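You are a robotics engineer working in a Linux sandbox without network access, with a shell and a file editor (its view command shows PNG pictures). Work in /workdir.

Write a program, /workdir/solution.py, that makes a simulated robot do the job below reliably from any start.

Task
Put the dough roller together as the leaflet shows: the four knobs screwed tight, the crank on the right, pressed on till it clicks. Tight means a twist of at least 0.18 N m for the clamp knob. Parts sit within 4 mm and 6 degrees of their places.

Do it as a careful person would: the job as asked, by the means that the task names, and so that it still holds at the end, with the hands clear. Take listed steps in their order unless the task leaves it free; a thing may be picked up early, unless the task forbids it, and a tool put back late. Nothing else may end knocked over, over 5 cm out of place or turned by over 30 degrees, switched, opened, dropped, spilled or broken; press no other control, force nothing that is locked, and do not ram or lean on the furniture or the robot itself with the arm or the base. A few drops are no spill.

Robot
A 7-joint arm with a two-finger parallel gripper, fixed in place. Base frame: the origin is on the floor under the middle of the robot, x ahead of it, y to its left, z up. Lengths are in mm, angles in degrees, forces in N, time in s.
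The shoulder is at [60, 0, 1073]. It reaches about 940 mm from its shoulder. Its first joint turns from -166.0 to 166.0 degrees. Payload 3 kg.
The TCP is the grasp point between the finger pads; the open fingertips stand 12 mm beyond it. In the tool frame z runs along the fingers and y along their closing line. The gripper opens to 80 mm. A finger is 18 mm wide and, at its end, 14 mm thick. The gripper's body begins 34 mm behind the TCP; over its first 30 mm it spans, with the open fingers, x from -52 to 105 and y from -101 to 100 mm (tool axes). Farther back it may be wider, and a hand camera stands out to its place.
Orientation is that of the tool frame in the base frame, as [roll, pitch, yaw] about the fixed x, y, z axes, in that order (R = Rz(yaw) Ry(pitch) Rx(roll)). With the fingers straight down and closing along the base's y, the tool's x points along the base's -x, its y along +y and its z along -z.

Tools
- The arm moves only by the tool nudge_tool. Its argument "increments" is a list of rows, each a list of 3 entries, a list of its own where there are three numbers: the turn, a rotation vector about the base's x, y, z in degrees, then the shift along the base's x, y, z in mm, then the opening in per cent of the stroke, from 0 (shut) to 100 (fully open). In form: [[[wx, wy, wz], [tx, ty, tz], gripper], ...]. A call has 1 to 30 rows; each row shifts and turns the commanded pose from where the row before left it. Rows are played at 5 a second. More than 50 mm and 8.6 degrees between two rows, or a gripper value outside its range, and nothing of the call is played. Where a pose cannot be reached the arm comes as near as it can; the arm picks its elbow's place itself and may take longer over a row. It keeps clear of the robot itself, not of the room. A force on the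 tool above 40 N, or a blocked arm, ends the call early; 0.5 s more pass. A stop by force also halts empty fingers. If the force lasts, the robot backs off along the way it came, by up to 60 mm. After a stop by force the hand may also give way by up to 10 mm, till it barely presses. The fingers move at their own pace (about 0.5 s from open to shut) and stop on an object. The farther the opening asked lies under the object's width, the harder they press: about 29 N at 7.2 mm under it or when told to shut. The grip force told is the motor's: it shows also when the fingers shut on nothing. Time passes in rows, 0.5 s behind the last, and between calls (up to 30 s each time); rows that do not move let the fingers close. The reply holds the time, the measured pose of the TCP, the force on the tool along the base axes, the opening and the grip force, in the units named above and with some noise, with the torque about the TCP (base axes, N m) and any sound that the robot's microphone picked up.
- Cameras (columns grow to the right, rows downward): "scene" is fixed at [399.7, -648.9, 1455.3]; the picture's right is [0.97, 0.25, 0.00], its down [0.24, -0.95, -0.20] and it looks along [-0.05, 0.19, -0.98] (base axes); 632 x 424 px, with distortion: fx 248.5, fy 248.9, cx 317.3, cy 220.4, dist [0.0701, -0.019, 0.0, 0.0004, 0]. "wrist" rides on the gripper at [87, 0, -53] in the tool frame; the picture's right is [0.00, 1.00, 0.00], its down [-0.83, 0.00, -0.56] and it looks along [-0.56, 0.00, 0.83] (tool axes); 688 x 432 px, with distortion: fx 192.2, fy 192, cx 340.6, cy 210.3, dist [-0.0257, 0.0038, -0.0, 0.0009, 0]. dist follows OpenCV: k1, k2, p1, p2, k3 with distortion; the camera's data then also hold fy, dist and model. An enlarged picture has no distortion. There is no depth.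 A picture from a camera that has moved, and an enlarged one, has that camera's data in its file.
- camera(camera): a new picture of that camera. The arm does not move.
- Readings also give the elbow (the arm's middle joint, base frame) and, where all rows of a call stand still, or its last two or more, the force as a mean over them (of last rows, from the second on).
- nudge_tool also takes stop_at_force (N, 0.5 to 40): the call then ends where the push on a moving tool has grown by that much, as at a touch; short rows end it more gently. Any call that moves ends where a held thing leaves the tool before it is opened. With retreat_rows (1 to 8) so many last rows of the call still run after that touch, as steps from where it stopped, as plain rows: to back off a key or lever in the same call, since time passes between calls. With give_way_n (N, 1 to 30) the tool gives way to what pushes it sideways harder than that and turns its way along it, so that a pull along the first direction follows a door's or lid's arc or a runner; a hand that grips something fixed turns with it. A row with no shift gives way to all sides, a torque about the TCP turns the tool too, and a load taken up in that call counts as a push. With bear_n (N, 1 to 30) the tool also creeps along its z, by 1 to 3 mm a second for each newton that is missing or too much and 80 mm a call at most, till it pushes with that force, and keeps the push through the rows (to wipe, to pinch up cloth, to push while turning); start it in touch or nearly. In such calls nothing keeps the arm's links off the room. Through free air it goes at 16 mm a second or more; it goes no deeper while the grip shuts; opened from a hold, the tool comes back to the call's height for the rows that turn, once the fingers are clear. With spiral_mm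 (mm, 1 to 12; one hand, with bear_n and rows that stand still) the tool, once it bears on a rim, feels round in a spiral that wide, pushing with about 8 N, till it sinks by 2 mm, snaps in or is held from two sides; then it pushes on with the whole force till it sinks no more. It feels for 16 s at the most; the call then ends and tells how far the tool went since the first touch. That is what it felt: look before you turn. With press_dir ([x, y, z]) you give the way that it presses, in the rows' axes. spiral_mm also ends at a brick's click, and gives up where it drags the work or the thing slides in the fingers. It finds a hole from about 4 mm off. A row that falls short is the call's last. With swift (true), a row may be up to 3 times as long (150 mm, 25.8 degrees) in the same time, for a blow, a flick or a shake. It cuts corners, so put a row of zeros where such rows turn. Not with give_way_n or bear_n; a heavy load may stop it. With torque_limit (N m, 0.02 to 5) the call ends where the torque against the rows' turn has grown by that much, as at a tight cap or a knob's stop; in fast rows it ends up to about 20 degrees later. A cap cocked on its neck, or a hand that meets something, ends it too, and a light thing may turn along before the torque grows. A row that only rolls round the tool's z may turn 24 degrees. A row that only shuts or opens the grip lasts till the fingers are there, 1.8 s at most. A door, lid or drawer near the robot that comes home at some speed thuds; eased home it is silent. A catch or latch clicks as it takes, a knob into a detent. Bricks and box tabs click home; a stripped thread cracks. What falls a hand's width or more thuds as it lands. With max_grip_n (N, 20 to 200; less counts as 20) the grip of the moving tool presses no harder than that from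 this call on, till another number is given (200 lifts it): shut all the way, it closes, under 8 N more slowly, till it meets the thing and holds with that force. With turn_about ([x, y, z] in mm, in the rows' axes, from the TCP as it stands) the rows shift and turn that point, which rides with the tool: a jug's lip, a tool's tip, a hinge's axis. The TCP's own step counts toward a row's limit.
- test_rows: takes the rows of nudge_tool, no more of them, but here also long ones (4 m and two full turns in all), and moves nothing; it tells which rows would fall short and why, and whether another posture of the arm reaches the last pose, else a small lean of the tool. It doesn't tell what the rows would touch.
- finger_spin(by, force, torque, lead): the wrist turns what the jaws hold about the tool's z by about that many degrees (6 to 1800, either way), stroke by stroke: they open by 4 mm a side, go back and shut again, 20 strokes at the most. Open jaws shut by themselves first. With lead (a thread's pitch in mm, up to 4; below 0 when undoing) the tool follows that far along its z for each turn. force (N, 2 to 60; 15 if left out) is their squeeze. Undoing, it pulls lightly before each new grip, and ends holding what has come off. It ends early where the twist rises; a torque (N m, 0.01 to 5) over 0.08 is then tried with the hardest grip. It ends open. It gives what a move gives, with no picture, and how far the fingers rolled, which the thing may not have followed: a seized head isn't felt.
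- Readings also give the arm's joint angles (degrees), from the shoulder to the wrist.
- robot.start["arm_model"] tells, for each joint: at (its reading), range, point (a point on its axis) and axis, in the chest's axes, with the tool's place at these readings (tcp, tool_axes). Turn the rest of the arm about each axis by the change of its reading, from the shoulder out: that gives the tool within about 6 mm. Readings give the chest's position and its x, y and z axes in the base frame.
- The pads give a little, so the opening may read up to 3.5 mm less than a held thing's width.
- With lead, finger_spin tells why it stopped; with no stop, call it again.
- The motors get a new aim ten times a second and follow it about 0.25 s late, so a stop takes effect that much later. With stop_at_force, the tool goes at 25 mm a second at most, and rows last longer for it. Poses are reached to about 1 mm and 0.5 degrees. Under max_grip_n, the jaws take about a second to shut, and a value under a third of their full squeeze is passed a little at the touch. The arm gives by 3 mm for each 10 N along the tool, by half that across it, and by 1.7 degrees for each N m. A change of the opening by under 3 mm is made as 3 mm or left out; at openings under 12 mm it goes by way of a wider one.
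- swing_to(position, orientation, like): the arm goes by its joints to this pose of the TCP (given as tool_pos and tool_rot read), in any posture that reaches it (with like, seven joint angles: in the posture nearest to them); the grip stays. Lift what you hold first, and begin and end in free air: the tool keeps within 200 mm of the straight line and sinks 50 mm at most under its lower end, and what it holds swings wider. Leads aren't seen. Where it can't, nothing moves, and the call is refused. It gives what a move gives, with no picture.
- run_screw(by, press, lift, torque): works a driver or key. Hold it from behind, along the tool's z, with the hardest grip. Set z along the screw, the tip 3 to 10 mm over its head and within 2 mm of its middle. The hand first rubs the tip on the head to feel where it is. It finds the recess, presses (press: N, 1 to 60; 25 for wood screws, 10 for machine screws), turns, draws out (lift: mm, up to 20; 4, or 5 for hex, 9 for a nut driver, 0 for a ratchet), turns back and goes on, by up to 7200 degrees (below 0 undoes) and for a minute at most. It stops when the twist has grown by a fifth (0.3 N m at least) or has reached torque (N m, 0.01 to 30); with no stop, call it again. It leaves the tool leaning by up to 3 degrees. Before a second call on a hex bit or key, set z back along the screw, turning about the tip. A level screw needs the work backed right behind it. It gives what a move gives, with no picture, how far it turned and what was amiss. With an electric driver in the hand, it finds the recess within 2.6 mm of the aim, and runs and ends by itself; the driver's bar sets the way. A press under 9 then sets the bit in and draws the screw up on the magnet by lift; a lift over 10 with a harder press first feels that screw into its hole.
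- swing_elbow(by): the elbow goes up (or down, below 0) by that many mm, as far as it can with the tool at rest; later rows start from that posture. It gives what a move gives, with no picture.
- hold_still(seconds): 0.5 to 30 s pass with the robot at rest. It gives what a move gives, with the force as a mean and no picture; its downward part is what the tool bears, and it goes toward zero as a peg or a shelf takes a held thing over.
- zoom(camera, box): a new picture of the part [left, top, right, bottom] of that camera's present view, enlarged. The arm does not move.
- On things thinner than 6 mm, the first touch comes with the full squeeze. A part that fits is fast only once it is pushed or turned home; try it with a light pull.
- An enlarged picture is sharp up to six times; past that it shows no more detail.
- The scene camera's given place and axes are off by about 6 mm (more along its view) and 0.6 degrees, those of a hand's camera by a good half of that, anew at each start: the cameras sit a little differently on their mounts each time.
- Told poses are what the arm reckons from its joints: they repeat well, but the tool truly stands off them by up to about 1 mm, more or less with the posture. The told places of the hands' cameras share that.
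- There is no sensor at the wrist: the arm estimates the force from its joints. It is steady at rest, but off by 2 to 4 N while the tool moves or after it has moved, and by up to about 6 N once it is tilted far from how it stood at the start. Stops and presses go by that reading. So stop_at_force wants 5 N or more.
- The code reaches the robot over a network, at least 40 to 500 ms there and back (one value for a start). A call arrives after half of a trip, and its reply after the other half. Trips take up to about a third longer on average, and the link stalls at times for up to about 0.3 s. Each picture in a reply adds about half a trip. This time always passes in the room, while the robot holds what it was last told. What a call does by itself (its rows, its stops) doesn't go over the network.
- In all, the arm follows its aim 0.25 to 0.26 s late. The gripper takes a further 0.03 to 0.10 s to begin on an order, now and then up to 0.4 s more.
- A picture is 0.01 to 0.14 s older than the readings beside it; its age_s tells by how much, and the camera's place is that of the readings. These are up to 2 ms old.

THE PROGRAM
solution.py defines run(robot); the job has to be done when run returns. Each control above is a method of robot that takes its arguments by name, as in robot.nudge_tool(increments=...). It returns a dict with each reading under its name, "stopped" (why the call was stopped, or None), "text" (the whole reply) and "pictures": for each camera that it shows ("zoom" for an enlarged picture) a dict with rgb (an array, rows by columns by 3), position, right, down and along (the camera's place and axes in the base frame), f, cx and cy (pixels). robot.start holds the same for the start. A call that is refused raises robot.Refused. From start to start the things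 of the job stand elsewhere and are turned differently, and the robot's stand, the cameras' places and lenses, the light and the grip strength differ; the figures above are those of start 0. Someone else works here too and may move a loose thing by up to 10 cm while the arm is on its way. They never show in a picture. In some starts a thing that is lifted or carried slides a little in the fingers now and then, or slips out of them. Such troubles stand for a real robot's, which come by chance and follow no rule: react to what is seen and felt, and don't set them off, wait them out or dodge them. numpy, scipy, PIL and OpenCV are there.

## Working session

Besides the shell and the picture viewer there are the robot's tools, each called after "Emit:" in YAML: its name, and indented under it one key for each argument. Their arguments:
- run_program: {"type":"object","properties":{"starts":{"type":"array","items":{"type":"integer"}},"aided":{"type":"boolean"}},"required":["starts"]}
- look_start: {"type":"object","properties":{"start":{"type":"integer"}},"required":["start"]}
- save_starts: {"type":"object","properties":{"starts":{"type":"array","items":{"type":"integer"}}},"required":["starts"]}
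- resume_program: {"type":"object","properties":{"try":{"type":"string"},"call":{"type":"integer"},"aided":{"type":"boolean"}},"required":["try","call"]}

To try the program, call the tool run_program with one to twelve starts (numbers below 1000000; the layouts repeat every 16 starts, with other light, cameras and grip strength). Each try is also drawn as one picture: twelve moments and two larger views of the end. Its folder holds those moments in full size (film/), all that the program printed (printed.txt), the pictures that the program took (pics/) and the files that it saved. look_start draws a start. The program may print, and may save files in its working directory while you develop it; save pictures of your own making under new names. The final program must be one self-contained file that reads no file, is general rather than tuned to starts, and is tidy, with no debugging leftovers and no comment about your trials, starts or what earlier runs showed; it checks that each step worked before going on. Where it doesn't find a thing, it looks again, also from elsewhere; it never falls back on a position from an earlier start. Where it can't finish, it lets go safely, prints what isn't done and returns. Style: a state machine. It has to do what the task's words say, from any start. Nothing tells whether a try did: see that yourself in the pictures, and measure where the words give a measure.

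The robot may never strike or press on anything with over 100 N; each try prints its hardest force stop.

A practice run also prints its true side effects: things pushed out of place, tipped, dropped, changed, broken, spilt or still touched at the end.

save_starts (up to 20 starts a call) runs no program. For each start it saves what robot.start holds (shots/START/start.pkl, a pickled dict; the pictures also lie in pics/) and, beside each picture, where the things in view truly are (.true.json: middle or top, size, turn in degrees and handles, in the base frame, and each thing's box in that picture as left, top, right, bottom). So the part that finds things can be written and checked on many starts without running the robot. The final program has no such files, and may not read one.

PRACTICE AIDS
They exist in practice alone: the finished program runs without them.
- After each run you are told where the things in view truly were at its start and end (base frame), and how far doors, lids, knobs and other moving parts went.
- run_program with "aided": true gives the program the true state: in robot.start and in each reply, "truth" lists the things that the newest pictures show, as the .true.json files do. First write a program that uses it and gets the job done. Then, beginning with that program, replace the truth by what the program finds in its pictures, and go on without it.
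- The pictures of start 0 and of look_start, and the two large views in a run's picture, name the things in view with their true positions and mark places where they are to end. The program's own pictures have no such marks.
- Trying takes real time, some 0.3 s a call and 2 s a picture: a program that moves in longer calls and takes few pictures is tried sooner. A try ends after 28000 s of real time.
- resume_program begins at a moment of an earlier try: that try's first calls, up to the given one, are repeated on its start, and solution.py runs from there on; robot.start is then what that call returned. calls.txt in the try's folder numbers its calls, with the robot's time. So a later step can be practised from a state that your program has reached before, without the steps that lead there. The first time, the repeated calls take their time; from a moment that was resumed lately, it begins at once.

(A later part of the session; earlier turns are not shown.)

```bash
cd /workdir && cat src/i_job.py
```

```text
# --------------------------------------------------------------------------
# The job
# --------------------------------------------------------------------------

CLICK_FORCE = 30.0
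# N m asked of a knob, spin by spin: always more than the 0.18 that it needs, but less and less if the fingers slip
TWISTS = (0.26, 0.26, 0.23, 0.23, 0.22, 0.21, 0.21, 0.21)
THREAD_PITCH = 1.25
MAX_SETBACKS, MAX_REGRIPS, MAX_REWORKS = 16, 10, 3      # for one part
STATIONS = (-340, -170, 0, 170, 340)


class Job:
    """A state machine. Each state does one step, checks it and returns the next state, or raises a Setback."""

    def __init__(self, robot):
        self.arm = Arm(robot)
        self.scene = self.pilot = self.plan = None
        self.surveyed = False
        self.shape = None           # the kind of part that is to be fitted next
        self.part = None            # the one that was chosen
        self.grasp = self.insertion = None
        self.views = []             # of the chosen part
        self.tried = []             # poses of parts and of the tool at the attempts so far
        self.unchecked = False      # whether the last part on the frame has yet to be found in its place
        self.tight = False          # whether it has been tightened, if it is a knob
        self.slack = 0              # knobs that are on their studs, but weren't found to be down and tight
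        self.setbacks = self.regrips = self.reworks = 0

    def run(self):
        state = self.find_frame
        while state:
            log("STATE", state.__name__, self.arm.reply["t"], cpu())  # dbg
            keep(self, state)  # dbg
            try:
                state = state()
            except Exception as trouble:
                trace(trouble)  # dbg
                state = None if state == self.give_up else self.retry(self.recover, trouble)
        print(self.report())

    def retry(self, state, reason):
        print(f"Setback: {reason}")
        log("SETBACK", reason)  # dbg
        self.setbacks += 1
        return state if self.setbacks < MAX_SETBACKS else self.give_up

    def report(self):
        if not self.scene:
            return "Not done: the frame wasn't found."
        fitted = Counter(thing.shape for thing in self.scene.fitted[:-1 if self.unchecked else None])
        left = [f"fitting {len(joint.seats) - fitted[shape]} x {shape.name}"
                for shape, joint in JOINTS.items() if fitted[shape] < len(joint.seats)]
        if self.slack:
            left.append(f"tightening {self.slack} x knob")
        return f"Not done: {', '.join(left)}." if left else "The dough roller is assembled."

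    # ---- finding things

    def find_frame(self):
        """Looks down at where the scene camera suggests the frame, else along an arc around the robot."""
        arm = self.arm
        levels = arm.shoulder[2] + np.arange(-420, -170, 40)
        spots = [s.thing.pose[:3, 3] for s in sight_frame(View(arm.whole_picture("scene")), levels)[:2]]
        spots += [arm.shoulder + 540 * turn(Z, arm.azimuth(arm.tool[:3, 3]) + angle) @ X
                  for angle in (0, 40, 80, -40, -80)]
        height = max(arm.tool[2, 3], arm.shoulder[2])
        for spot in spots:
            T = pose((*spot[:2], height), pointing_down(arm.azimuth(spot), 15))
            q = arm.posture(T)[0]
            if q is not None and arm.swing(T, q):
                view = arm.look()
                for frame, support in sight_frame(view, levels)[:1]:
                    log("frame", frame.pose, support, truly(frame))  # dbg
                    if support.share > 0.4:
                        self.scene = Scene(frame.pose, table_colour([view], frame.pose))
                        self.pilot = Pilot(arm, self.scene)
                        self.plan = self.pilot.plan
                        return self.survey
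        self.setbacks += 4
        return self.retry(self.find_frame, "the frame isn't to be seen")

    def survey(self):
        """Finds the leaflet, measures the frame and the camera's mount, and then finds the parts."""
        arm, scene, pilot = self.arm, self.scene, self.pilot
        for aside in (0, 170, -170):
            pilot.station(aside, -25)
            scene.find_large(LEAFLET, [arm.look()])
            if LEAFLET in scene.around:
                break
        far, near = pilot.overview(STATIONS), pilot.circle_frame()
        frame, correction = rough_calibration(near, scene.frame, scene.table)
        support, frame, correction = best_calibration(near, far, [(frame, arm.correction @ correction),
                                                                  (scene.frame, np.eye(4))])
        log("calibrated", frame, correction, support, truly(Thing(FRAME, frame)))  # dbg
        if support.share < 0.72 - 0.02 * self.setbacks or support.views < 2:
            self.setbacks += 3
            return self.retry(self.find_frame, "the frame can't be measured")
        scene.frame, scene.table, arm.correction = frame, table_colour(near, frame), correction
        scene.review(far)
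        scene.find_large(BOARD, far)
        for k, view in enumerate(far): shot("far", view, scene.everything())  # dbg
        self.surveyed, self.setbacks = True, 0
        return self.next_step

    def next_step(self):
        self.shape = next((shape for shape in JOINTS if self.scene.free_seats(shape)), None)
        if not self.shape:
            return self.finish
        return self.choose if self.candidates() and not self.pilot.lost else self.search

    def candidates(self):
        """The loose parts of the kind needed; one that is up on the frame has to come off first."""
        parts = [thing for thing in self.scene.loose if thing.shape is self.shape]
        return [thing for thing in parts if self.scene.on_frame(thing)] or parts

    def search(self):
        """Looks where the part was last known to be, then over the whole table, then around the larger things."""
        scene, pilot = self.scene, self.pilot
        looks = [lambda: pilot.overview(STATIONS), pilot.circle_frame,
                 *(functools.partial(pilot.look_round, scene.around[shape], 300, 60)
                   for shape in (BOARD, CRADLE) if shape in scene.around),
                 lambda: pilot.overview((-560, -450, -255, -85, 85, 255, 450, 560))]
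        if pilot.lost:
            below = Thing(pilot.lost.shape, shifted(pilot.lost.pose, (scene.level - lowest(pilot.lost)) * Z))
            looks.insert(0, lambda: pilot.look_round(below, 300, 130))
        pilot.lost = None
        for count, look in enumerate(looks):
            views = look()
            scene.review(views)
            for view in views: shot("search", view, scene.everything())  # dbg
            if self.candidates() and (count or scene.missing(self.shape) <= 0):
                return self.choose
        self.setbacks += 3
        raise Setback(f"no {self.shape.name} is to be seen")

    def choose(self):
        """Takes a close look at the freest part of the kind needed, and plans how to take it."""
        scene, plan = self.scene, self.plan

        def promise(thing):
            attempts = sum(np.linalg.norm(T[:3, 3] - middle(thing)) < 45 for T in self.tried)
            return gap(thing, scene.standing(thing), 30.0) - 40 * attempts

        rough = max(self.candidates(), key=promise)
        self.tried.append(rough.pose)
        try:
            self.views = self.pilot.look_round(rough, 210, 55)
        except Setback:
            scene.forget(rough)
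            raise
        scene.review(self.views)
        for view in self.views: shot("near", view, scene.everything())  # dbg
        self.part = min(self.candidates(), key=lambda t: np.linalg.norm(middle(t) - middle(rough)), default=None)
        if not self.part or np.linalg.norm(middle(self.part) - middle(rough)) > 25:
            self.pilot.lost = rough if scene.missing(self.shape) > 0 else None
            raise Setback(f"the {self.shape.name} isn't where it was seen")
        self.grasp = plan.grasp(self.part, plan.insertion, self.tried)[1]
        if not self.grasp and self.regrips < MAX_REGRIPS:
            self.grasp = plan.grasp(self.part, plan.easing, self.tried)[1]
        if not self.grasp:
            raise Setback(f"there is no way to take the {self.shape.name}")
        log("  grasp", self.grasp.grip.tool, self.grasp.grip.width, self.grasp.opening)  # dbg
        return self.pick

    # ---- taking a part

    def pick(self):
        arm, scene, pilot = self.arm, self.scene, self.pilot
        (shape, seen), (grip, opening) = self.part, self.grasp
        arm.grip(opening)
        pilot.travel(drawn_back(seen @ grip.tool, APPROACH), seen @ grip.tool)
        view, others = pilot.look(self.part, 15), scene.standing(self.part)
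        now, support = appraise(shape, [seen], [view], stiffness_of((2, 2, 1, 2, 2, 3)), others, least=0.15)
        log("  last look", support, apart(now.pose, seen), truly(self.part), arm.joints)  # dbg
        shot("last", view, [self.part])  # dbg
        if support.share < 0.3 or np.linalg.norm(middle(now) - middle(self.part)) > 3:
            self.tried.append(seen @ grip.tool)
            self.lose_sight(f"the {shape.name} has moved")
        T = fit(shape, seen, [view, *self.views], stiffness_of((1, 1, 1, 1, 1, 1)), others, (1.2, 0.8)) @ grip.tool
        pilot.ensure(arm.line(drawn_back(T, 30), step=10.0, rest=0, stop_at_force=15))
        arm.glide(T, TOUCH)
        off = apply(inv(T), arm.tool[:3, 3])
        if np.linalg.norm(off) > 3:
            self.tried.append(T)
            self.lose_sight(f"the fingers met something at the {shape.name}")
        arm.grip(0)
        log("  gripped", off, arm.width, "of", grip.width)  # dbg
        if not -4 < arm.width - grip.width < 2.5:
            arm.grip(opening)
            self.tried.append(T)
            self.lose_sight(f"the fingers didn't close on the {shape.name}")
        scene.forget(self.part)
        pilot.held, pilot.width = Thing(shape, shifted(inv(grip.tool), -off * (1, 0, 1))), grip.width
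        return self.lift

    def lose_sight(self, reason):
        """Calls it a setback that the chosen part isn't as it was seen."""
        self.pilot.lost = self.part
        raise Setback(reason)

    def lift(self):
        arm, pilot = self.arm, self.pilot
        start = arm.aim
        self.tried.append(start)
        if not arm.line(shifted(start, 20 * Z), step=5.0, rest=0, stop_at_force=20):
            pilot.check_load()
            arm.relax()
            self.scene.loose.append(pilot.let_go())
            self.setbacks += 4
            raise Setback(f"the {self.shape.name} doesn't come free")
        pilot.ensure(arm.line(shifted(start, 75 * Z), step=15.0))
        stress(self)  # dbg
        return self.carry

    def carry(self):
        """Sees how the part sits in the fingers, brings it above its place and sees that the frame is there."""
        arm, scene, pilot, plan = self.arm, self.scene, self.pilot, self.plan
        view = pilot.look(pilot.riders(arm.tool)[1], 15)
        pilot.measure_load(view)
        shot("held", view, view.cover[1:])  # dbg
        self.insertion = plan.insertion(pilot.held, pilot.width)[1]
        if not self.insertion:
            return self.put_down
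        log("  insertion", *self.insertion)  # dbg
        T = plan.tool_for(self.insertion.seat, pilot.held, JOINTS[self.shape].mouth + STANDOFF)
        above = scene.level + STUD_TOP + 40 - min(map(lowest, pilot.riders(T)))
        pilot.travel(shifted(T, above * Z), T, self.insertion.end)
        pilot.watch_frame([pilot.look(scene.machine()[0], 10)])
        return self.align

    def put_down(self):
        """Puts the part down in a free place, so that it can be taken in another way."""
        arm, pilot = self.arm, self.pilot
        self.regrips += 1
        for _ in range(2):
            T = self.plan.resting(pilot.held, pilot.width, self.part.pose)[1]
            if T is None:
                raise Setback(f"there is no place to put the {self.shape.name} down")
            pilot.travel(shifted(T, 35 * Z), T)
            before = pilot.held
            pilot.measure_load(pilot.look(pilot.riders(arm.tool)[1], 15))
            if apart(pilot.held.pose, before.pose)[1] < 4:
                break
        spare = self.plan.room([hand_at(T, pilot.width + 8)], 6.0) - 1
        arm.line(shifted(T, -spare * Z), step=2.0, stop_at_force=6)
        pilot.check_load()
        self.scene.loose.append(pilot.let_go())
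        pilot.back_off()
        return self.next_step

    # ---- fitting it

    def align(self):
        """Lines the part up with its place, looking at it until it stays still in the fingers."""
        arm, pilot, plan = self.arm, self.pilot, self.plan
        out = JOINTS[self.shape].mouth + STANDOFF
        for _ in range(5):
            pilot.travel(self.tool_at(out), self.insertion.end)
            view = pilot.look(pilot.riders(arm.tool)[1], 25)
            pilot.measure_load(view)
            shot("align", view, [*self.scene.machine(), view.cover[1]])  # dbg
            self.insertion = plan.insertion(pilot.held, pilot.width, self.insertion.seat)[1]
            if not self.insertion:
                raise Setback(f"the {self.shape.name} has turned in the fingers")
            mm, degrees = apart(self.tool_at(out), arm.tool)
            if mm < 2.5 and degrees < 3:
                pilot.ensure(arm.line(self.tool_at(out), rest=0))
                return {DRIVE: self.lay_in, PLAIN: self.lay_in, KNOB: self.start_thread}.get(self.shape, self.slide_on)
        raise Setback(f"the {self.shape.name} doesn't stay still in the fingers")

    def tool_at(self, out):
        return self.plan.tool_for(self.insertion.seat, self.pilot.held, out)

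    def way_out(self):
        return self.scene.frame[:3, :3] @ JOINTS[self.shape].way

    def how_far_out(self):
        return (self.arm.tool - self.tool_at(0))[:3, 3] @ self.way_out()

    def lay_in(self):
        """Lays a roller into its bearings."""
        arm, pilot, joint = self.arm, self.pilot, JOINTS[self.shape]
        if arm.glide(self.tool_at(joint.mouth - 8), TOUCH, step=2.0):
            arm.line(shifted(arm.aim, (-1.5 - self.how_far_out()) * Z), step=5.0, stop_at_force=TOUCH + 3)
        pilot.check_load()
        log("  down", self.how_far_out(), arm.reply["contact_force"], arm.reply["stopped"])  # dbg
        if self.how_far_out() > 3.5:
            return self.withdraw(f"the {self.shape.name} didn't sink into its bearings")
        return self.release

    def slide_on(self):
        """Slides a block down its studs as far as the fingers have room, or the crank over the shaft's end."""
        arm, joint = self.arm, JOINTS[self.shape]
        arm.glide(self.tool_at(joint.mouth - 4), TOUCH, step=2.0)
        log("  entered", self.how_far_out() - joint.mouth, arm.reply["contact_force"], arm.reply["stopped"])  # dbg
        if self.shape is CRANK:
            arm.feed(-self.way_out(), self.tool_at(joint.mouth - 9), step=2.0)
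        else:
            arm.feed(-Z, self.tool_at(self.insertion.depth - 1.5))
        self.pilot.check_load()
        if self.how_far_out() > joint.mouth - 4.5:
            return self.withdraw(f"the {self.shape.name} didn't slide on")
        return self.click_on if self.shape is CRANK else self.release

    def withdraw(self, reason):
        """Takes the part back out of its place and calls that a setback; if it holds fast, lets it be."""
        self.arm.relax()
        far = JOINTS[self.shape].mouth + STANDOFF - self.how_far_out()
        if self.arm.line(shifted(self.arm.aim, far * self.way_out()), step=2.0, stop_at_force=14):
            raise Setback(reason)
        self.pilot.check_load()
        return self.release

    def start_thread(self):
        """Presses the knob lightly onto its stud, turns it, and tries with a light pull whether it has caught."""
        arm, pilot, joint = self.arm, self.pilot, JOINTS[KNOB]
        arm.glide(self.tool_at(joint.mouth - 3), 25, step=1.0)
        log("  pressed", self.how_far_out() - joint.mouth, (arm.tool - arm.aim)[:3, 3], arm.reply["contact_force"], arm.reply["stopped"])  # dbg
        arm.relax((1, 1, 0))
        pilot.ensure(arm.arc(middle(pilot.riders(arm.tool)[1]), Z, -joint.twist))
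        pressed = arm.tool
        log("  turned", self.how_far_out() - joint.mouth, (arm.tool - arm.aim)[:3, 3], arm.reply["contact_force"])  # dbg
        pilot.ensure(arm.line(shifted(arm.aim, (pressed - arm.aim)[:3, 3] + 3 * Z), step=1.0, rest=2))
        log("  pulled", (arm.tool - pressed)[2, 3], arm.reply["contact_force"])  # dbg
        if arm.tool[2, 3] - pressed[2, 3] > 1.3:
            return self.withdraw("the knob didn't catch the thread")
        return self.release

    def click_on(self):
        arm, way = self.arm, self.way_out()
        for _ in range(12):
            free = arm.line(shifted(arm.aim, -2 * way), step=1.0, stop_at_force=CLICK_FORCE)
            log("  push", self.how_far_out(), np.dot(arm.reply["contact_force"], way), arm.reply["stopped"], arm.heard("snap", "click"))  # dbg
            if arm.heard("snap", "click"):
                return self.release
            self.pilot.check_load()
            if not free or np.dot(arm.reply["contact_force"], way) > CLICK_FORCE:
                break
        return self.withdraw("the crank didn't click")

    def release(self):
        self.arm.relax()
        self.leave_on_frame(self.pilot.let_go())
        if self.shape is KNOB:
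            return self.tighten
        self.pilot.back_off()
        return self.check

    def leave_on_frame(self, part):
        self.scene.fitted.append(Thing(part.shape, inv(self.scene.frame) @ part.pose))
        self.unchecked, self.tight = True, False

    def tighten(self):
        """Takes the knob squarely from above and screws it down until the twist is reached twice."""
        arm, scene, pilot = self.arm, self.scene, self.pilot
        low = apply(scene.frame, self.insertion.seat[:3, 3] + 6 * Z)
        point = low + max(0, scene.fitted[-1].pose[2, 3] - self.insertion.seat[2, 3]) * Z
        T = min((pose(point, pointing_down(heading(-arm.tool[:3, 0]) + yaw)) for yaw in range(0, 360, 30)),
                key=lambda T: self.plan.effort(T) + apart(T, arm.tool)[1] / 20)
        if np.any(np.greater(apart(T, arm.tool), (5, 6))):
            pilot.get_clear()
            arm.grip(38)
            pilot.travel(drawn_back(T, 40))
        if not arm.glide(T, TOUCH):
            raise Setback("the fingers met something at the knob")
        if QUICK and len(scene.free_seats(KNOB)) < 3: pilot.back_off(); return self.done  # dbg
        reached = 0
        for twist in TWISTS:
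            arm.spin(by=90 if reached else 1800, force=20, torque=twist, lead=THREAD_PITCH)
            log("  spun", arm.reply.get("fingers rolled"), arm.tool[:3, 3] - low, arm.reply["stopped"])  # dbg
            reached = reached + 1 if "twist" in (arm.reply["stopped"] or "") else 0
            if reached == 2:
                break
            pilot.ensure(arm.line(pose((*low[:2], max(low[2], arm.tool[2, 3])), arm.tool[:3, :3])))
        self.tight = reached == 2
        pilot.ensure(arm.line(drawn_back(arm.tool, 45), step=15.0, rest=0))
        return self.check

    def examine(self, seat, views):
        """Finds the last part at or near its seat: the sighting, its offset in the frame's axes and its slant."""
        scene, shape = self.scene, self.shape
        if shape is CRANK:
            starts = [pose(seat[:3, 3], R) for R in rolls(X, seat[:3, :3], 6)]
        elif shape in ROLLERS:
            starts = [seat] + [shifted(seat, (0, y, 6)) for y in (-14, -7, 7, 14)]
        else:
            starts = [shifted(seat, out * Z) for out in np.arange(0, JOINTS[shape].mouth + 3, 3.5)]
        stiffness = stiffness_of((2, 2, 3, 5 if shape is CRANK else 3, 2, 2), scene.frame[:3, :3])
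        others = scene.machine()[:-1] + scene.loose
        sighting = appraise(shape, [scene.frame @ T for T in starts], views, stiffness, others, least=0.2)
        T, axis = inv(scene.frame) @ sighting.thing.pose, X if shape in ROLLERS else Z
        log("  examined", shape.name, sighting.support, T[:3, 3] - seat[:3, 3], angle_between(T[:3, :3] @ axis, seat[:3, :3] @ axis), truly(sighting.thing))  # dbg
        for view in views: shot("check", view, [*others, sighting.thing])  # dbg
        return sighting, T[:3, 3] - seat[:3, 3], angle_between(T[:3, :3] @ axis, seat[:3, :3] @ axis)

    def check(self):
        """Looks whether the part sits in its place; if not, it is worked home or looked at from elsewhere."""
        scene, pilot, shape, seat = self.scene, self.pilot, self.shape, self.insertion.seat
        views = pilot.look_round(scene.machine()[-1], 210, 50)
        pilot.watch_frame(views)
        (part, support), off, slant = self.examine(seat, views)
        seen = support.share > 0.35
        if seen:
            scene.fitted[-1] = Thing(shape, inv(scene.frame) @ part.pose)
        home = np.all(np.abs(off) < (3.5, 2.5, 4 if shape in (TALL, TOP) else 3)) and slant < 5
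        if home and support.share > 0.5 and (self.tight or shape is not KNOB):
            return self.done
        on_studs = seen and shape in (TALL, TOP, KNOB) and np.linalg.norm(off[:2]) < 4
        if self.reworks < (MAX_REWORKS if on_studs else 1):
            self.reworks += 1
            remedy = self.tighten if shape is KNOB else self.press
            return self.retry(remedy if on_studs else self.check, f"the {shape.name} isn't home")
        if shape is KNOB and (seen or self.tight):      # on its thread it can't be lifted off
            self.slack += 1
            return self.done
        part = scene.machine()[-1]
        scene.fitted.pop()
        self.insertion, self.unchecked, self.reworks = None, False, 0
        if not seen:
            pilot.lost = part
            raise Setback(f"the {shape.name} isn't in its place")
        scene.loose.append(part)
        raise Setback(f"the {shape.name} sits badly")

    def done(self):
        """Notes that the part is in its place."""
        if self.shape is not CRANK:
            self.scene.fitted[-1] = Thing(self.shape, self.insertion.seat)
        self.insertion, self.unchecked = None, False
        self.setbacks = self.regrips = self.reworks = 0
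        self.tried, self.pilot.visited = [], []
        return self.next_step

    def press(self):
        """Works a block that sticks on the studs home with the shut fingertips."""
        arm, scene, pilot = self.arm, self.scene, self.pilot
        seat = self.insertion.seat[:3, 3]
        tip = apply(scene.frame, seat + (4 * np.sign(seat[0]), 0, self.shape.bounds[1, 2] + 12))
        T = min((pose(tip, pointing_down(heading(scene.frame[:3, 1]) + yaw)) for yaw in (0, 180)),
                key=self.plan.effort)
        above = scene.fitted[-1].pose[2, 3] - seat[2] + 15
        arm.grip(0)
        pilot.travel(shifted(T, above * Z))
        arm.feed(-Z, shifted(T, -1.5 * Z))
        pilot.ensure(arm.line(shifted(arm.aim, 45 * Z), step=10.0, rest=0))
        return self.check

    # ---- the end, good or bad

    def recover(self):
        """Gets clear after a setback and takes the work up again."""
        arm, pilot = self.arm, self.pilot
        if not self.surveyed:
            return self.find_frame
        arm.relax()
        if pilot.held and pilot.holding():
            pilot.ensure(arm.line(shifted(arm.tool, 15 * Z), step=5.0, stop_at_force=20))
            return self.put_down if self.setbacks % 5 == 0 else self.carry
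        pilot.check_load()
        if pilot.lost and self.insertion and self.left_at_seat(pilot.lost):
            self.leave_on_frame(pilot.lost)
            pilot.lost = None
        pilot.get_clear()
        return self.check if self.unchecked else self.next_step

    def left_at_seat(self, part):
        """Whether a part left the fingers so near its seat that it may have landed there."""
        off = (inv(self.scene.frame) @ part.pose - self.insertion.seat)[:3, 3]
        return part.shape is not CRANK and np.linalg.norm(off[:2]) < 8 and not self.unchecked

    def finish(self):
        self.pilot.station(0, 10)
        return None

    def give_up(self):
        """Puts down what it holds, in a free place or else right where it is, and takes the hand away."""
        arm, pilot = self.arm, self.pilot
        if pilot:
            arm.relax()
            if pilot.held and pilot.holding():
                    self.put_down()
            if pilot.held and pilot.holding():
                arm.line(shifted(arm.aim, (self.scene.level - arm.aim[2, 3]) * Z), step=15.0, stop_at_force=6)
                pilot.let_go()
            pilot.held = None
            pilot.get_clear()
            pilot.station(0, 10)
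        return None


def run(robot):
    Job(robot).run()
```

```bash
cd /workdir && cat src/g_plan.py src/h_pilot.py
```

```text
# --------------------------------------------------------------------------
# Planning: how to take a part, fit it or put it down, and where to look from
# --------------------------------------------------------------------------

MAX_LEAN = 62.0                     # of the fingers, from the vertical
LEAST_ROOM, AMPLE_ROOM = 1.5, 25.0
APPROACH = 65.0                     # the hand comes in straight over this distance
STANDOFF = 9.0                      # a part is lined up this far from where it enters
MAX_DROP = 14.0                     # a part is let go so high at most, if the hand reaches below it
SIGHT = unit([-0.3, 0, 1])          # a line of sight that passes the fingers, in tool axes

Grasp = namedtuple("Grasp", "grip opening")
# seat: the part's pose in the frame; depth: how far out it is let go; end: the tool's last pose
Insertion = namedtuple("Insertion", "seat depth end")


def cheapest(options, refine, tries):
    """The best of (cost, option) pairs as (cost, result); refine(option) gives a further cost and the result."""
    best = (np.inf, None)
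    for cost, option in sorted(options, key=lambda pair: pair[0])[:tries]:
        if cost > best[0] - 0.3:
            break
        extra, result = refine(option)
        if cost + extra < best[0]:
            best = (cost + extra, result)
    return best


def crowding(room):
    return np.inf if room < LEAST_ROOM else max(0, 5 - room) ** 2 / 6


def drawn_back(T, mm):
    return shifted(T, -mm * T[:3, 2])


def hand_at(T, opening):
    return Thing(make_hand(round(min(opening, STROKE)), True), T)


def share_seen(thing, eye, others):
    """How much of a thing's outline the other things leave in view."""
    E = thing.shape.outline(apply(inv(thing.pose), eye))
    hidden = np.zeros(len(E), bool)
    for shape, T in others:
        hidden |= shape.hides(apply(inv(T), eye), apply(inv(T) @ thing.pose, E[:, :3]), 0.0)
    return 1 - E[hidden, 6].sum() / E[:, 6].sum()


class Planner:
    def __init__(self, arm, scene):
        self.arm, self.scene = arm, scene

    def effort(self, T):
        """How awkward a tool pose is for the arm."""
        lean = angle_between(T[:3, 2], -Z)
        return np.inf if lean > MAX_LEAN else (lean / 35) ** 2 + (T[2, 1] / 0.4) ** 2 + self.arm.posture(T)[1]

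    def room(self, things, far, but=None):
        """How far things are from the table and all that is on it, or far if that is less."""
        others = self.scene.everything(but)
        for thing in things:
            far = gap(thing, others, min(far, lowest(thing) - self.scene.level))
        return far

    def way_in(self, T, opening, but=None):
        """The room that the open hand has at T and on its way there."""
        return self.room([hand_at(drawn_back(T, mm), opening) for mm in (0, 18, 40, APPROACH)], 6.0, but)

    def posture(self, *way):
        """The best posture from which to take the tool through some poses, as (cost over the easiest, joints)."""
        def refine(q):
            room = AMPLE_ROOM
            for T in way[::-1]:
                q, before = self.arm.posture(T, q)[0], q
                if q is None or np.abs(q - before).max() > 90:
                    return np.inf, None
                room = self.room([self.arm.links(q)[0]], room)
            return crowding(room / 4), q

        postures, costs = self.arm.postures(way[-1])
        return cheapest(zip(costs - min(costs, default=0), postures), refine, 40)

    def grasp(self, thing, use, tried=()):
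        """The best way to take a loose part; use(held, width) tells what it costs to go on from there."""
        floor = max(self.scene.level, lowest(thing))

        def refine(grip):
            T, held = thing.pose @ grip.tool, Thing(thing.shape, inv(grip.tool))
            ways = []
            for opening in sorted({min(grip.width + spare, STROKE) for spare in (20, 12, 7)}, reverse=True):
                hand = hand_at(T, opening)
                room = gap(hand, [thing], min(6.0, lowest(hand) - floor + 1))
                if room > LEAST_ROOM:
                    room = min(room, self.way_in(T, opening, thing) - 0.5)
                ways.append((crowding(room), opening))
                if room > 4:
                    break
            cost, opening = min(ways, key=lambda way: way[0])
            if np.isfinite(cost):
                cost += self.posture(drawn_back(T, APPROACH), T)[0]
            if np.isfinite(cost):
                fingers = Thing(make_hand(round(grip.width)), np.eye(4))
                cost += 3 * (1 - share_seen(held, self.arm.mount[:3, 3], [fingers])) ** 2 + use(held, grip.width)[0]
            return cost, Grasp(grip, opening)

        options = []
        for grip in grips_of(thing.shape):
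            T = thing.pose @ grip.tool
            if T[2, 2] < -0.4 and lowest(hand_at(T, grip.width + 7)) > floor + LEAST_ROOM:
                again = sum(np.all(np.less(apart(T, other), (10, 25))) for other in tried)
                options.append((grip.cost + self.effort(T) + 2 * again, grip))
        return cheapest([pair for pair in options if np.isfinite(pair[0])], refine, 500)

    def tool_for(self, seat, held, out):
        """The tool's pose that holds a part so many mm out of its seat."""
        return self.scene.frame @ shifted(seat, out * JOINTS[held.shape].way) @ inv(held.pose)

    def insertion(self, held, width, present=None):
        """The best way to bring a held part to a free seat, or to keep to a present one."""
        joint = JOINTS[held.shape]

        def refine(seat):
            last, best = seat @ pose(R=turn(Z, -joint.twist)), (np.inf, None)
            way = self.tool_for(seat, held, joint.mouth + STANDOFF), self.tool_for(last, held, joint.stop)
            for early in np.arange(0, joint.early + 1, 3):
                if early / 15 < best[0]:
                    room = self.way_in(self.tool_for(last, held, joint.stop + early), width + 8)
                    turning = [self.tool_for(seat @ pose(R=turn(Z, -angle)), held, joint.mouth)
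                               for angle in range(0, joint.twist + 1, 20)]
                    if room > LEAST_ROOM:
                        room = self.room([hand_at(T, width) for T in turning], room)
                    best = min(best, (early / 15 + crowding(room), Insertion(seat, joint.stop + early, way[1])),
                               key=lambda pair: pair[0])
            if not best[1]:
                return best
            return best[0] + self.posture(*way)[0] + self.effort(way[1]) * bool(joint.twist), best[1]

        options = []
        for seat in (pose(p, R) for p in self.scene.free_seats(held.shape) for R in joint.turns):
            T = self.tool_for(seat, held, joint.stop)
            if T[2, 2] < -0.4:
                topples = 2 * max(0, seat[2, 0]) if held.shape is CRANK else 0
                change = 0 if present is None else sum(apart(seat, present)) / 15
                options.append((self.effort(T) + topples + change, seat))
        return cheapest([pair for pair in options if np.isfinite(pair[0])], refine, 12)

    def free_spots(self, size):
        """Places with so much room all round, on the board or on the table between the things; the most open ones."""
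        scene, spots = self.scene, []

        def clearance(P, things):
            return np.min([shape.distance(apply(inv(T), P + 8 * Z)) for shape, T in things], axis=0)

        ground = [scene.machine()[0], *scene.around.values()]
        hull = cv2.convexHull(np.float32([c[:2] for thing in ground for c in corners(thing)]))
        P = scene.frame[:3, 3] + np.mgrid[-440:441:20, -440:441:20, 0:1].reshape(3, -1).T
        P = P[[cv2.pointPolygonTest(hull, (p[0], p[1]), True) > size for p in P.tolist()]]
        P = P[clearance(P, scene.everything()) > size]
        if BOARD in scene.around:
            grid = itertools.product(np.arange(size - 105, 60 - size, 15), np.arange(size - 125, 125 - size, 15))
            Q = apply(scene.around[BOARD].pose, np.reshape([(x, y, BOARD_H) for x, y in grid], (-1, 3)))
            P = np.vstack([P, Q[clearance(Q, scene.standing()) > size]])
        reach = np.linalg.norm((P - self.arm.shoulder)[:, :2], axis=1)
        for p in P[np.argsort((reach - 520) ** 2 / 300 - np.minimum(clearance(P, scene.standing()), 160))]:
            if len(spots) < 10 and all(np.linalg.norm(p - spot) > 50 for spot in spots):
                spots.append(p)
        return spots

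    @staticmethod
    def attitudes(held, width):
        """How a held part can be let go on a level place: the cost, the tool's tilt and how far the part drops."""
        tilts = np.arange(-55, 56, 2.5)
        ups = np.outer(np.sin(np.radians(tilts)), X) - np.outer(np.cos(np.radians(tilts)), Z)
        part, hand = ((apply(T, shape.probe) @ ups.T).min(0) for shape, T in (held, hand_at(np.eye(4), width + 8)))
        drops, found = np.maximum(0, part - hand + LEAST_ROOM + 1), []
        for axis, angle, slack, work in STANDS[held.shape]:
            off = np.abs(np.degrees(np.arccos(np.clip(ups @ held.pose[:3, :3] @ axis, -1, 1))) - angle)
            costs = work + 3 * off / slack + (tilts / 45) ** 2 + drops / 2
            found += sorted(np.c_[costs, tilts, drops][(off < slack) & (drops < MAX_DROP)].tolist())[:1]
        return found

    def easing(self, held, width):
        """The cost of putting a held part down, wherever that may be."""
        return min(self.attitudes(held, width), default=[np.inf])

    def resting(self, held, width, source):
        """The tool's pose that puts a held part down where it is easy to take again, or else where it came from."""
        def access(T):
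            return crowding(self.way_in(T, width + 8)) + self.posture(shifted(T, 35 * Z), T)[0]

        def refine(T):
            cost, part = access(T), T @ held.pose
            if np.isfinite(cost) and held.shape in (TALL, TOP, KNOB) and abs(part[2, 2]) < 0.6:
                again = pose(part[:3, 3] + 12 * Z, pointing_down(heading(part[:3, 2]), 45))     # from its upper end
                cost += min(self.effort(again) + access(again), 9) - 2
            return cost, T

        attitudes, spots, options = self.attitudes(held, width), self.free_spots(held.shape.radius + 12), []
        for (cost, tilt, drop), (rank, spot), yaw in itertools.product(attitudes, enumerate(spots), range(0, 360, 30)):
            T = pose(R=pointing_down(self.arm.azimuth(spot) + yaw, tilt))
            part = Thing(held.shape, T @ held.pose)
            T[:3, 3] = spot - (*middle(part)[:2], lowest(part) - drop)
            options.append((cost + self.effort(T) + rank / 10, T))
        best = cheapest([pair for pair in options if np.isfinite(pair[0])], refine, 200)
        return best if np.isfinite(best[0]) else cheapest([(0, source @ inv(held.pose))], refine, 1)

    def view_pose(self, target, yaw, tilt, distance):
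        """A tool pose from which the camera sees the target; yaw counts from the way out from the robot."""
        R = pointing_down(self.arm.azimuth(target) + yaw, tilt)
        return pose(target - R @ (SIGHT * distance + self.arm.mount[:3, 3]), R)

    def vantages(self, thing, distance, riders, avoid=()):
        """Two tool poses with a free view of a thing from different sides; riders(T) is the hand with its load."""
        target, places = middle(thing), []
        others = [t for t in self.scene.standing() if np.linalg.norm(middle(t) - target) > 8]
        for yaw, tilt in itertools.product(range(-135, 181, 45), (-15, 5, 25)):
            for farther in (0, 50, 100):
                T = self.view_pose(target, yaw, tilt, distance + farther)
                q, cost = self.arm.posture(T)
                if q is not None and self.room(riders(T, q), AMPLE_ROOM) >= AMPLE_ROOM:
                    cost += farther / 60 + 8 * (1 - share_seen(thing, (T @ self.arm.mount)[:3, 3], others))
                    cost += sum(np.all(np.less(apart(T, other), (60, 15))) for other in avoid)
                    places.append((cost, T, q, T[:3, :3] @ SIGHT))
                    break

        def pair_cost(pair):
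            (a, _, qa, first), (b, _, qb, second) = pair
            travel = np.abs(qa - self.arm.joints).max() + np.abs(qb - qa).max()
            return a + b + travel / 150 + (max(0, 45 - angle_between(first, second)) / 10) ** 2

        return [place[1] for place in min(itertools.permutations(places, 2), key=pair_cost, default=places)]


# --------------------------------------------------------------------------
# Moving about the table
# --------------------------------------------------------------------------

CRUISE = STUD_TOP + 25.0        # how high over the table the hand and its load pass


class Setback(Exception):
    """A step didn't work."""


class Pilot:
    """Moves the hand and its load without touching anything, and looks at things."""

    def __init__(self, arm, scene):
        self.arm, self.scene, self.plan = arm, scene, Planner(arm, scene)
        self.held, self.width = None, 0.0       # the load in the tool's axes, and how wide it is where it is held
        self.lost = None                        # where a part that has gone astray was last known to be
        self.visited = []                       # vantages taken for the present part

    def load(self):
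        return [self.held] if self.held else []

    def riders(self, T, q=None):
        """What moves with the tool, if that stands at T and the joints at q."""
        things = [hand_at(T, self.arm.width)] + [Thing(shape, T @ inside) for shape, inside in self.load()]
        return things if q is None else things + [self.arm.links(q)[0]]

    def is_free(self, T):
        q = self.arm.posture(T)[0]
        return q is not None and self.plan.room(self.riders(T, q), AMPLE_ROOM) > 12

    def holding(self):
        return self.arm.width > max(self.width - 6, self.width / 6)

    def check_load(self):
        if self.held and not self.holding():
            self.lost, self.held = self.riders(self.arm.tool)[1], None
            raise Setback(f"the {self.lost.shape.name} has slipped out of the fingers")

    def ensure(self, done):
        """To be called on each move through free air."""
        self.check_load()
        if not done:
            raise Setback(f"a move was stopped: {self.arm.reply['stopped']}")

    def route(self, T, *further):
        """A free swing to T, over the tops of all things if possible: its start and end, and the joints there."""
        arm, routes = self.arm, []
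        goal = self.plan.posture(T, *further)[1]
        hang = max(U[2, 3] - min(map(lowest, self.riders(U))) for U in (arm.tool, T))
        for rise in (0, 40, 90, 150, 230, -40, -80, -160) if goal is not None else ():
            height = self.scene.level + CRUISE + hang + rise
            start, end = (shifted(U, max(0, height - U[2, 3]) * Z) for U in (arm.tool, T))
            first = arm.posture(start, arm.joints)[0] if height > arm.tool[2, 3] else arm.joints
            last = arm.posture(end, goal)[0]
            if first is not None and last is not None:
                room = AMPLE_ROOM
                for q in arm.joint_path(first, last, 5):
                    room = self.plan.room(self.riders(arm.links(q)[1], q), room)
                routes.append((room, start, end, last))
                if room >= AMPLE_ROOM:
                    break
        room, *route = max(routes, key=lambda r: r[0], default=(0,))
        if room < 8:
            raise Setback("there is no free way")
        return route

    def travel(self, T, *further):
        """Goes to T, the last stretch gently, and arrives in a posture that suits the further poses as well."""
        arm = self.arm
        if np.any(np.greater(apart(T, arm.tool), (30, 6))):
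            start, end, q = self.route(T, *further)
            log("  route up", start[2, 3] - arm.tool[2, 3], "down", end[2, 3] - T[2, 3], "to", T)  # dbg
            if start[2, 3] > arm.tool[2, 3] + 1:
                self.ensure(arm.line(start, step=25.0, rest=0))
            self.ensure(arm.swing(end, q))
        self.ensure(arm.line(T, step=10.0, stop_at_force=15))

    def back_off(self, far=APPROACH):
        """Draws the hand out of a tight place by the freest way."""
        T = self.arm.tool
        way = max((-T[:3, 2], Z, unit(Z - T[:3, 2])), key=lambda way: round(
            self.plan.room([thing for mm in (8, 16, 28, 45) for thing in self.riders(shifted(T, mm * way))], 3.0)))
        self.ensure(self.arm.line(shifted(T, far * way), step=10.0, rest=0))

    def get_clear(self):
        if self.plan.room(self.riders(self.arm.tool), AMPLE_ROOM) < AMPLE_ROOM:
            self.back_off()

    def look(self, thing, margin):
        return self.arm.look(corners(thing), margin, self.load())

    def look_round(self, thing, distance, margin):
        """Two views of a thing from different sides."""
        views = []
        for T in self.plan.vantages(thing, distance, self.riders, self.visited):
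            self.travel(T)
            self.visited.append(T)
            views.append(self.look(thing, margin))
        if not views:
            raise Setback(f"there is no view of the {thing.shape.name}")
        return views

    def station(self, aside, tilt):
        """Goes high above the table, so many mm to the side of the frame; gives the line that it overlooks."""
        arm, ahead = self.arm, self.scene.frame[:3, 3] - self.arm.shoulder
        radius = np.linalg.norm(ahead[:2])
        yaw = heading(ahead) + np.degrees(aside / radius)
        R, out = pointing_down(yaw, tilt), turn(Z, yaw) @ X
        under = np.r_[arm.shoulder[:2], self.scene.level] + radius * out
        places = [pose(under + mm * out + 390 * Z - R @ arm.mount[:3, 3], R) for mm in (30, -10, -50, -100, -160)]
        self.travel(next(filter(self.is_free, places), places[-1]))
        return under + np.outer((-200, 360), out)

    def overview(self, asides):
        """Views of the whole table, from the nearer end to the other."""
        if np.cross(self.scene.frame[:3, 3] - self.arm.shoulder, self.arm.tool[:3, 3] - self.arm.shoulder)[2] > 0:
            asides = asides[::-1]
        return [self.arm.look(self.station(aside, 10), 0, self.load()) for aside in asides]

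    def circle_frame(self):
        """Views of the frame from all round."""
        frame, views = self.scene.machine()[0], []
        for yaw, tilt in ((90, 15), (90, -20), (0, -25), (-90, -20), (-90, 15)):
            T = self.plan.view_pose(frame.pose[:3, 3] + 50 * Z, yaw, tilt, 280)
            if self.is_free(T):
                self.travel(T)
                views.append(self.look(frame, 30))
        return views

    def watch_frame(self, views):
        """Keeps track of the frame; if it has been moved, finds it again and calls that a setback."""
        scene = self.scene
        if not scene.follow_frame(views):
            for view in views: shot("moved", view, scene.machine())  # dbg
            views = []
            for aside in (-150, 150):
                self.station(aside, 10)
                views.append(self.look(scene.machine()[0], 100))
            scene.follow_frame(views, scene.seek_frame(views))
            for view in views: shot("refind", view, scene.machine())  # dbg
            raise Setback("the frame isn't where it was")

    def measure_load(self, view):
        """Finds how the part sits in the fingers; it may have slid or turned between them."""
        shape, tool = self.held.shape, view.tool
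        (x, y, z), tcp, T = tool[:3, :3].T, tool[:3, 3], tool @ self.held.pose
        wobble = 4 if shape is CRANK else 0.8
        stiffness = stiffness_of((3, 0.5, 3, wobble, 7, wobble), tool[:3, :3], tcp - T[:3, 3])
        view.cover, others = view.cover[:1], self.scene.standing()
        slid = [shifted(about(tcp, turn(y, angle)) @ T, slide) for angle in (0, -7, 7, -15, 15)
                for slide in (0 * z, 5 * z, -4 * x, 4 * x)]
        same, other = (appraise(shape, starts, [view], stiffness, others, least=0.15) for starts in (slid[:1], slid))
        thing, support = other if other.support.share > same.support.share + 0.04 else same
        log("  in hand", same.support, other.support, "moved", difference(inv(tool) @ thing.pose, self.held.pose) * np.repeat((1, 57.3), 3), "w", self.arm.width, truly(thing))  # dbg
        view.cover.append(thing)
        if support.share < 0.25:
            shot("hand", view, [thing])  # dbg
            raise Setback(f"the {shape.name} isn't seen in the fingers")
        phase = heading(thing.pose[:3, :3].T @ T[:3, 0]) if shape is KNOB else 0
        self.held = Thing(shape, inv(tool) @ thing.pose @ pose(R=turn(Z, phase)))

    def let_go(self):
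        self.arm.grip(self.width + 8)
        part, self.held = self.riders(self.arm.tool)[1], None
        return part
```

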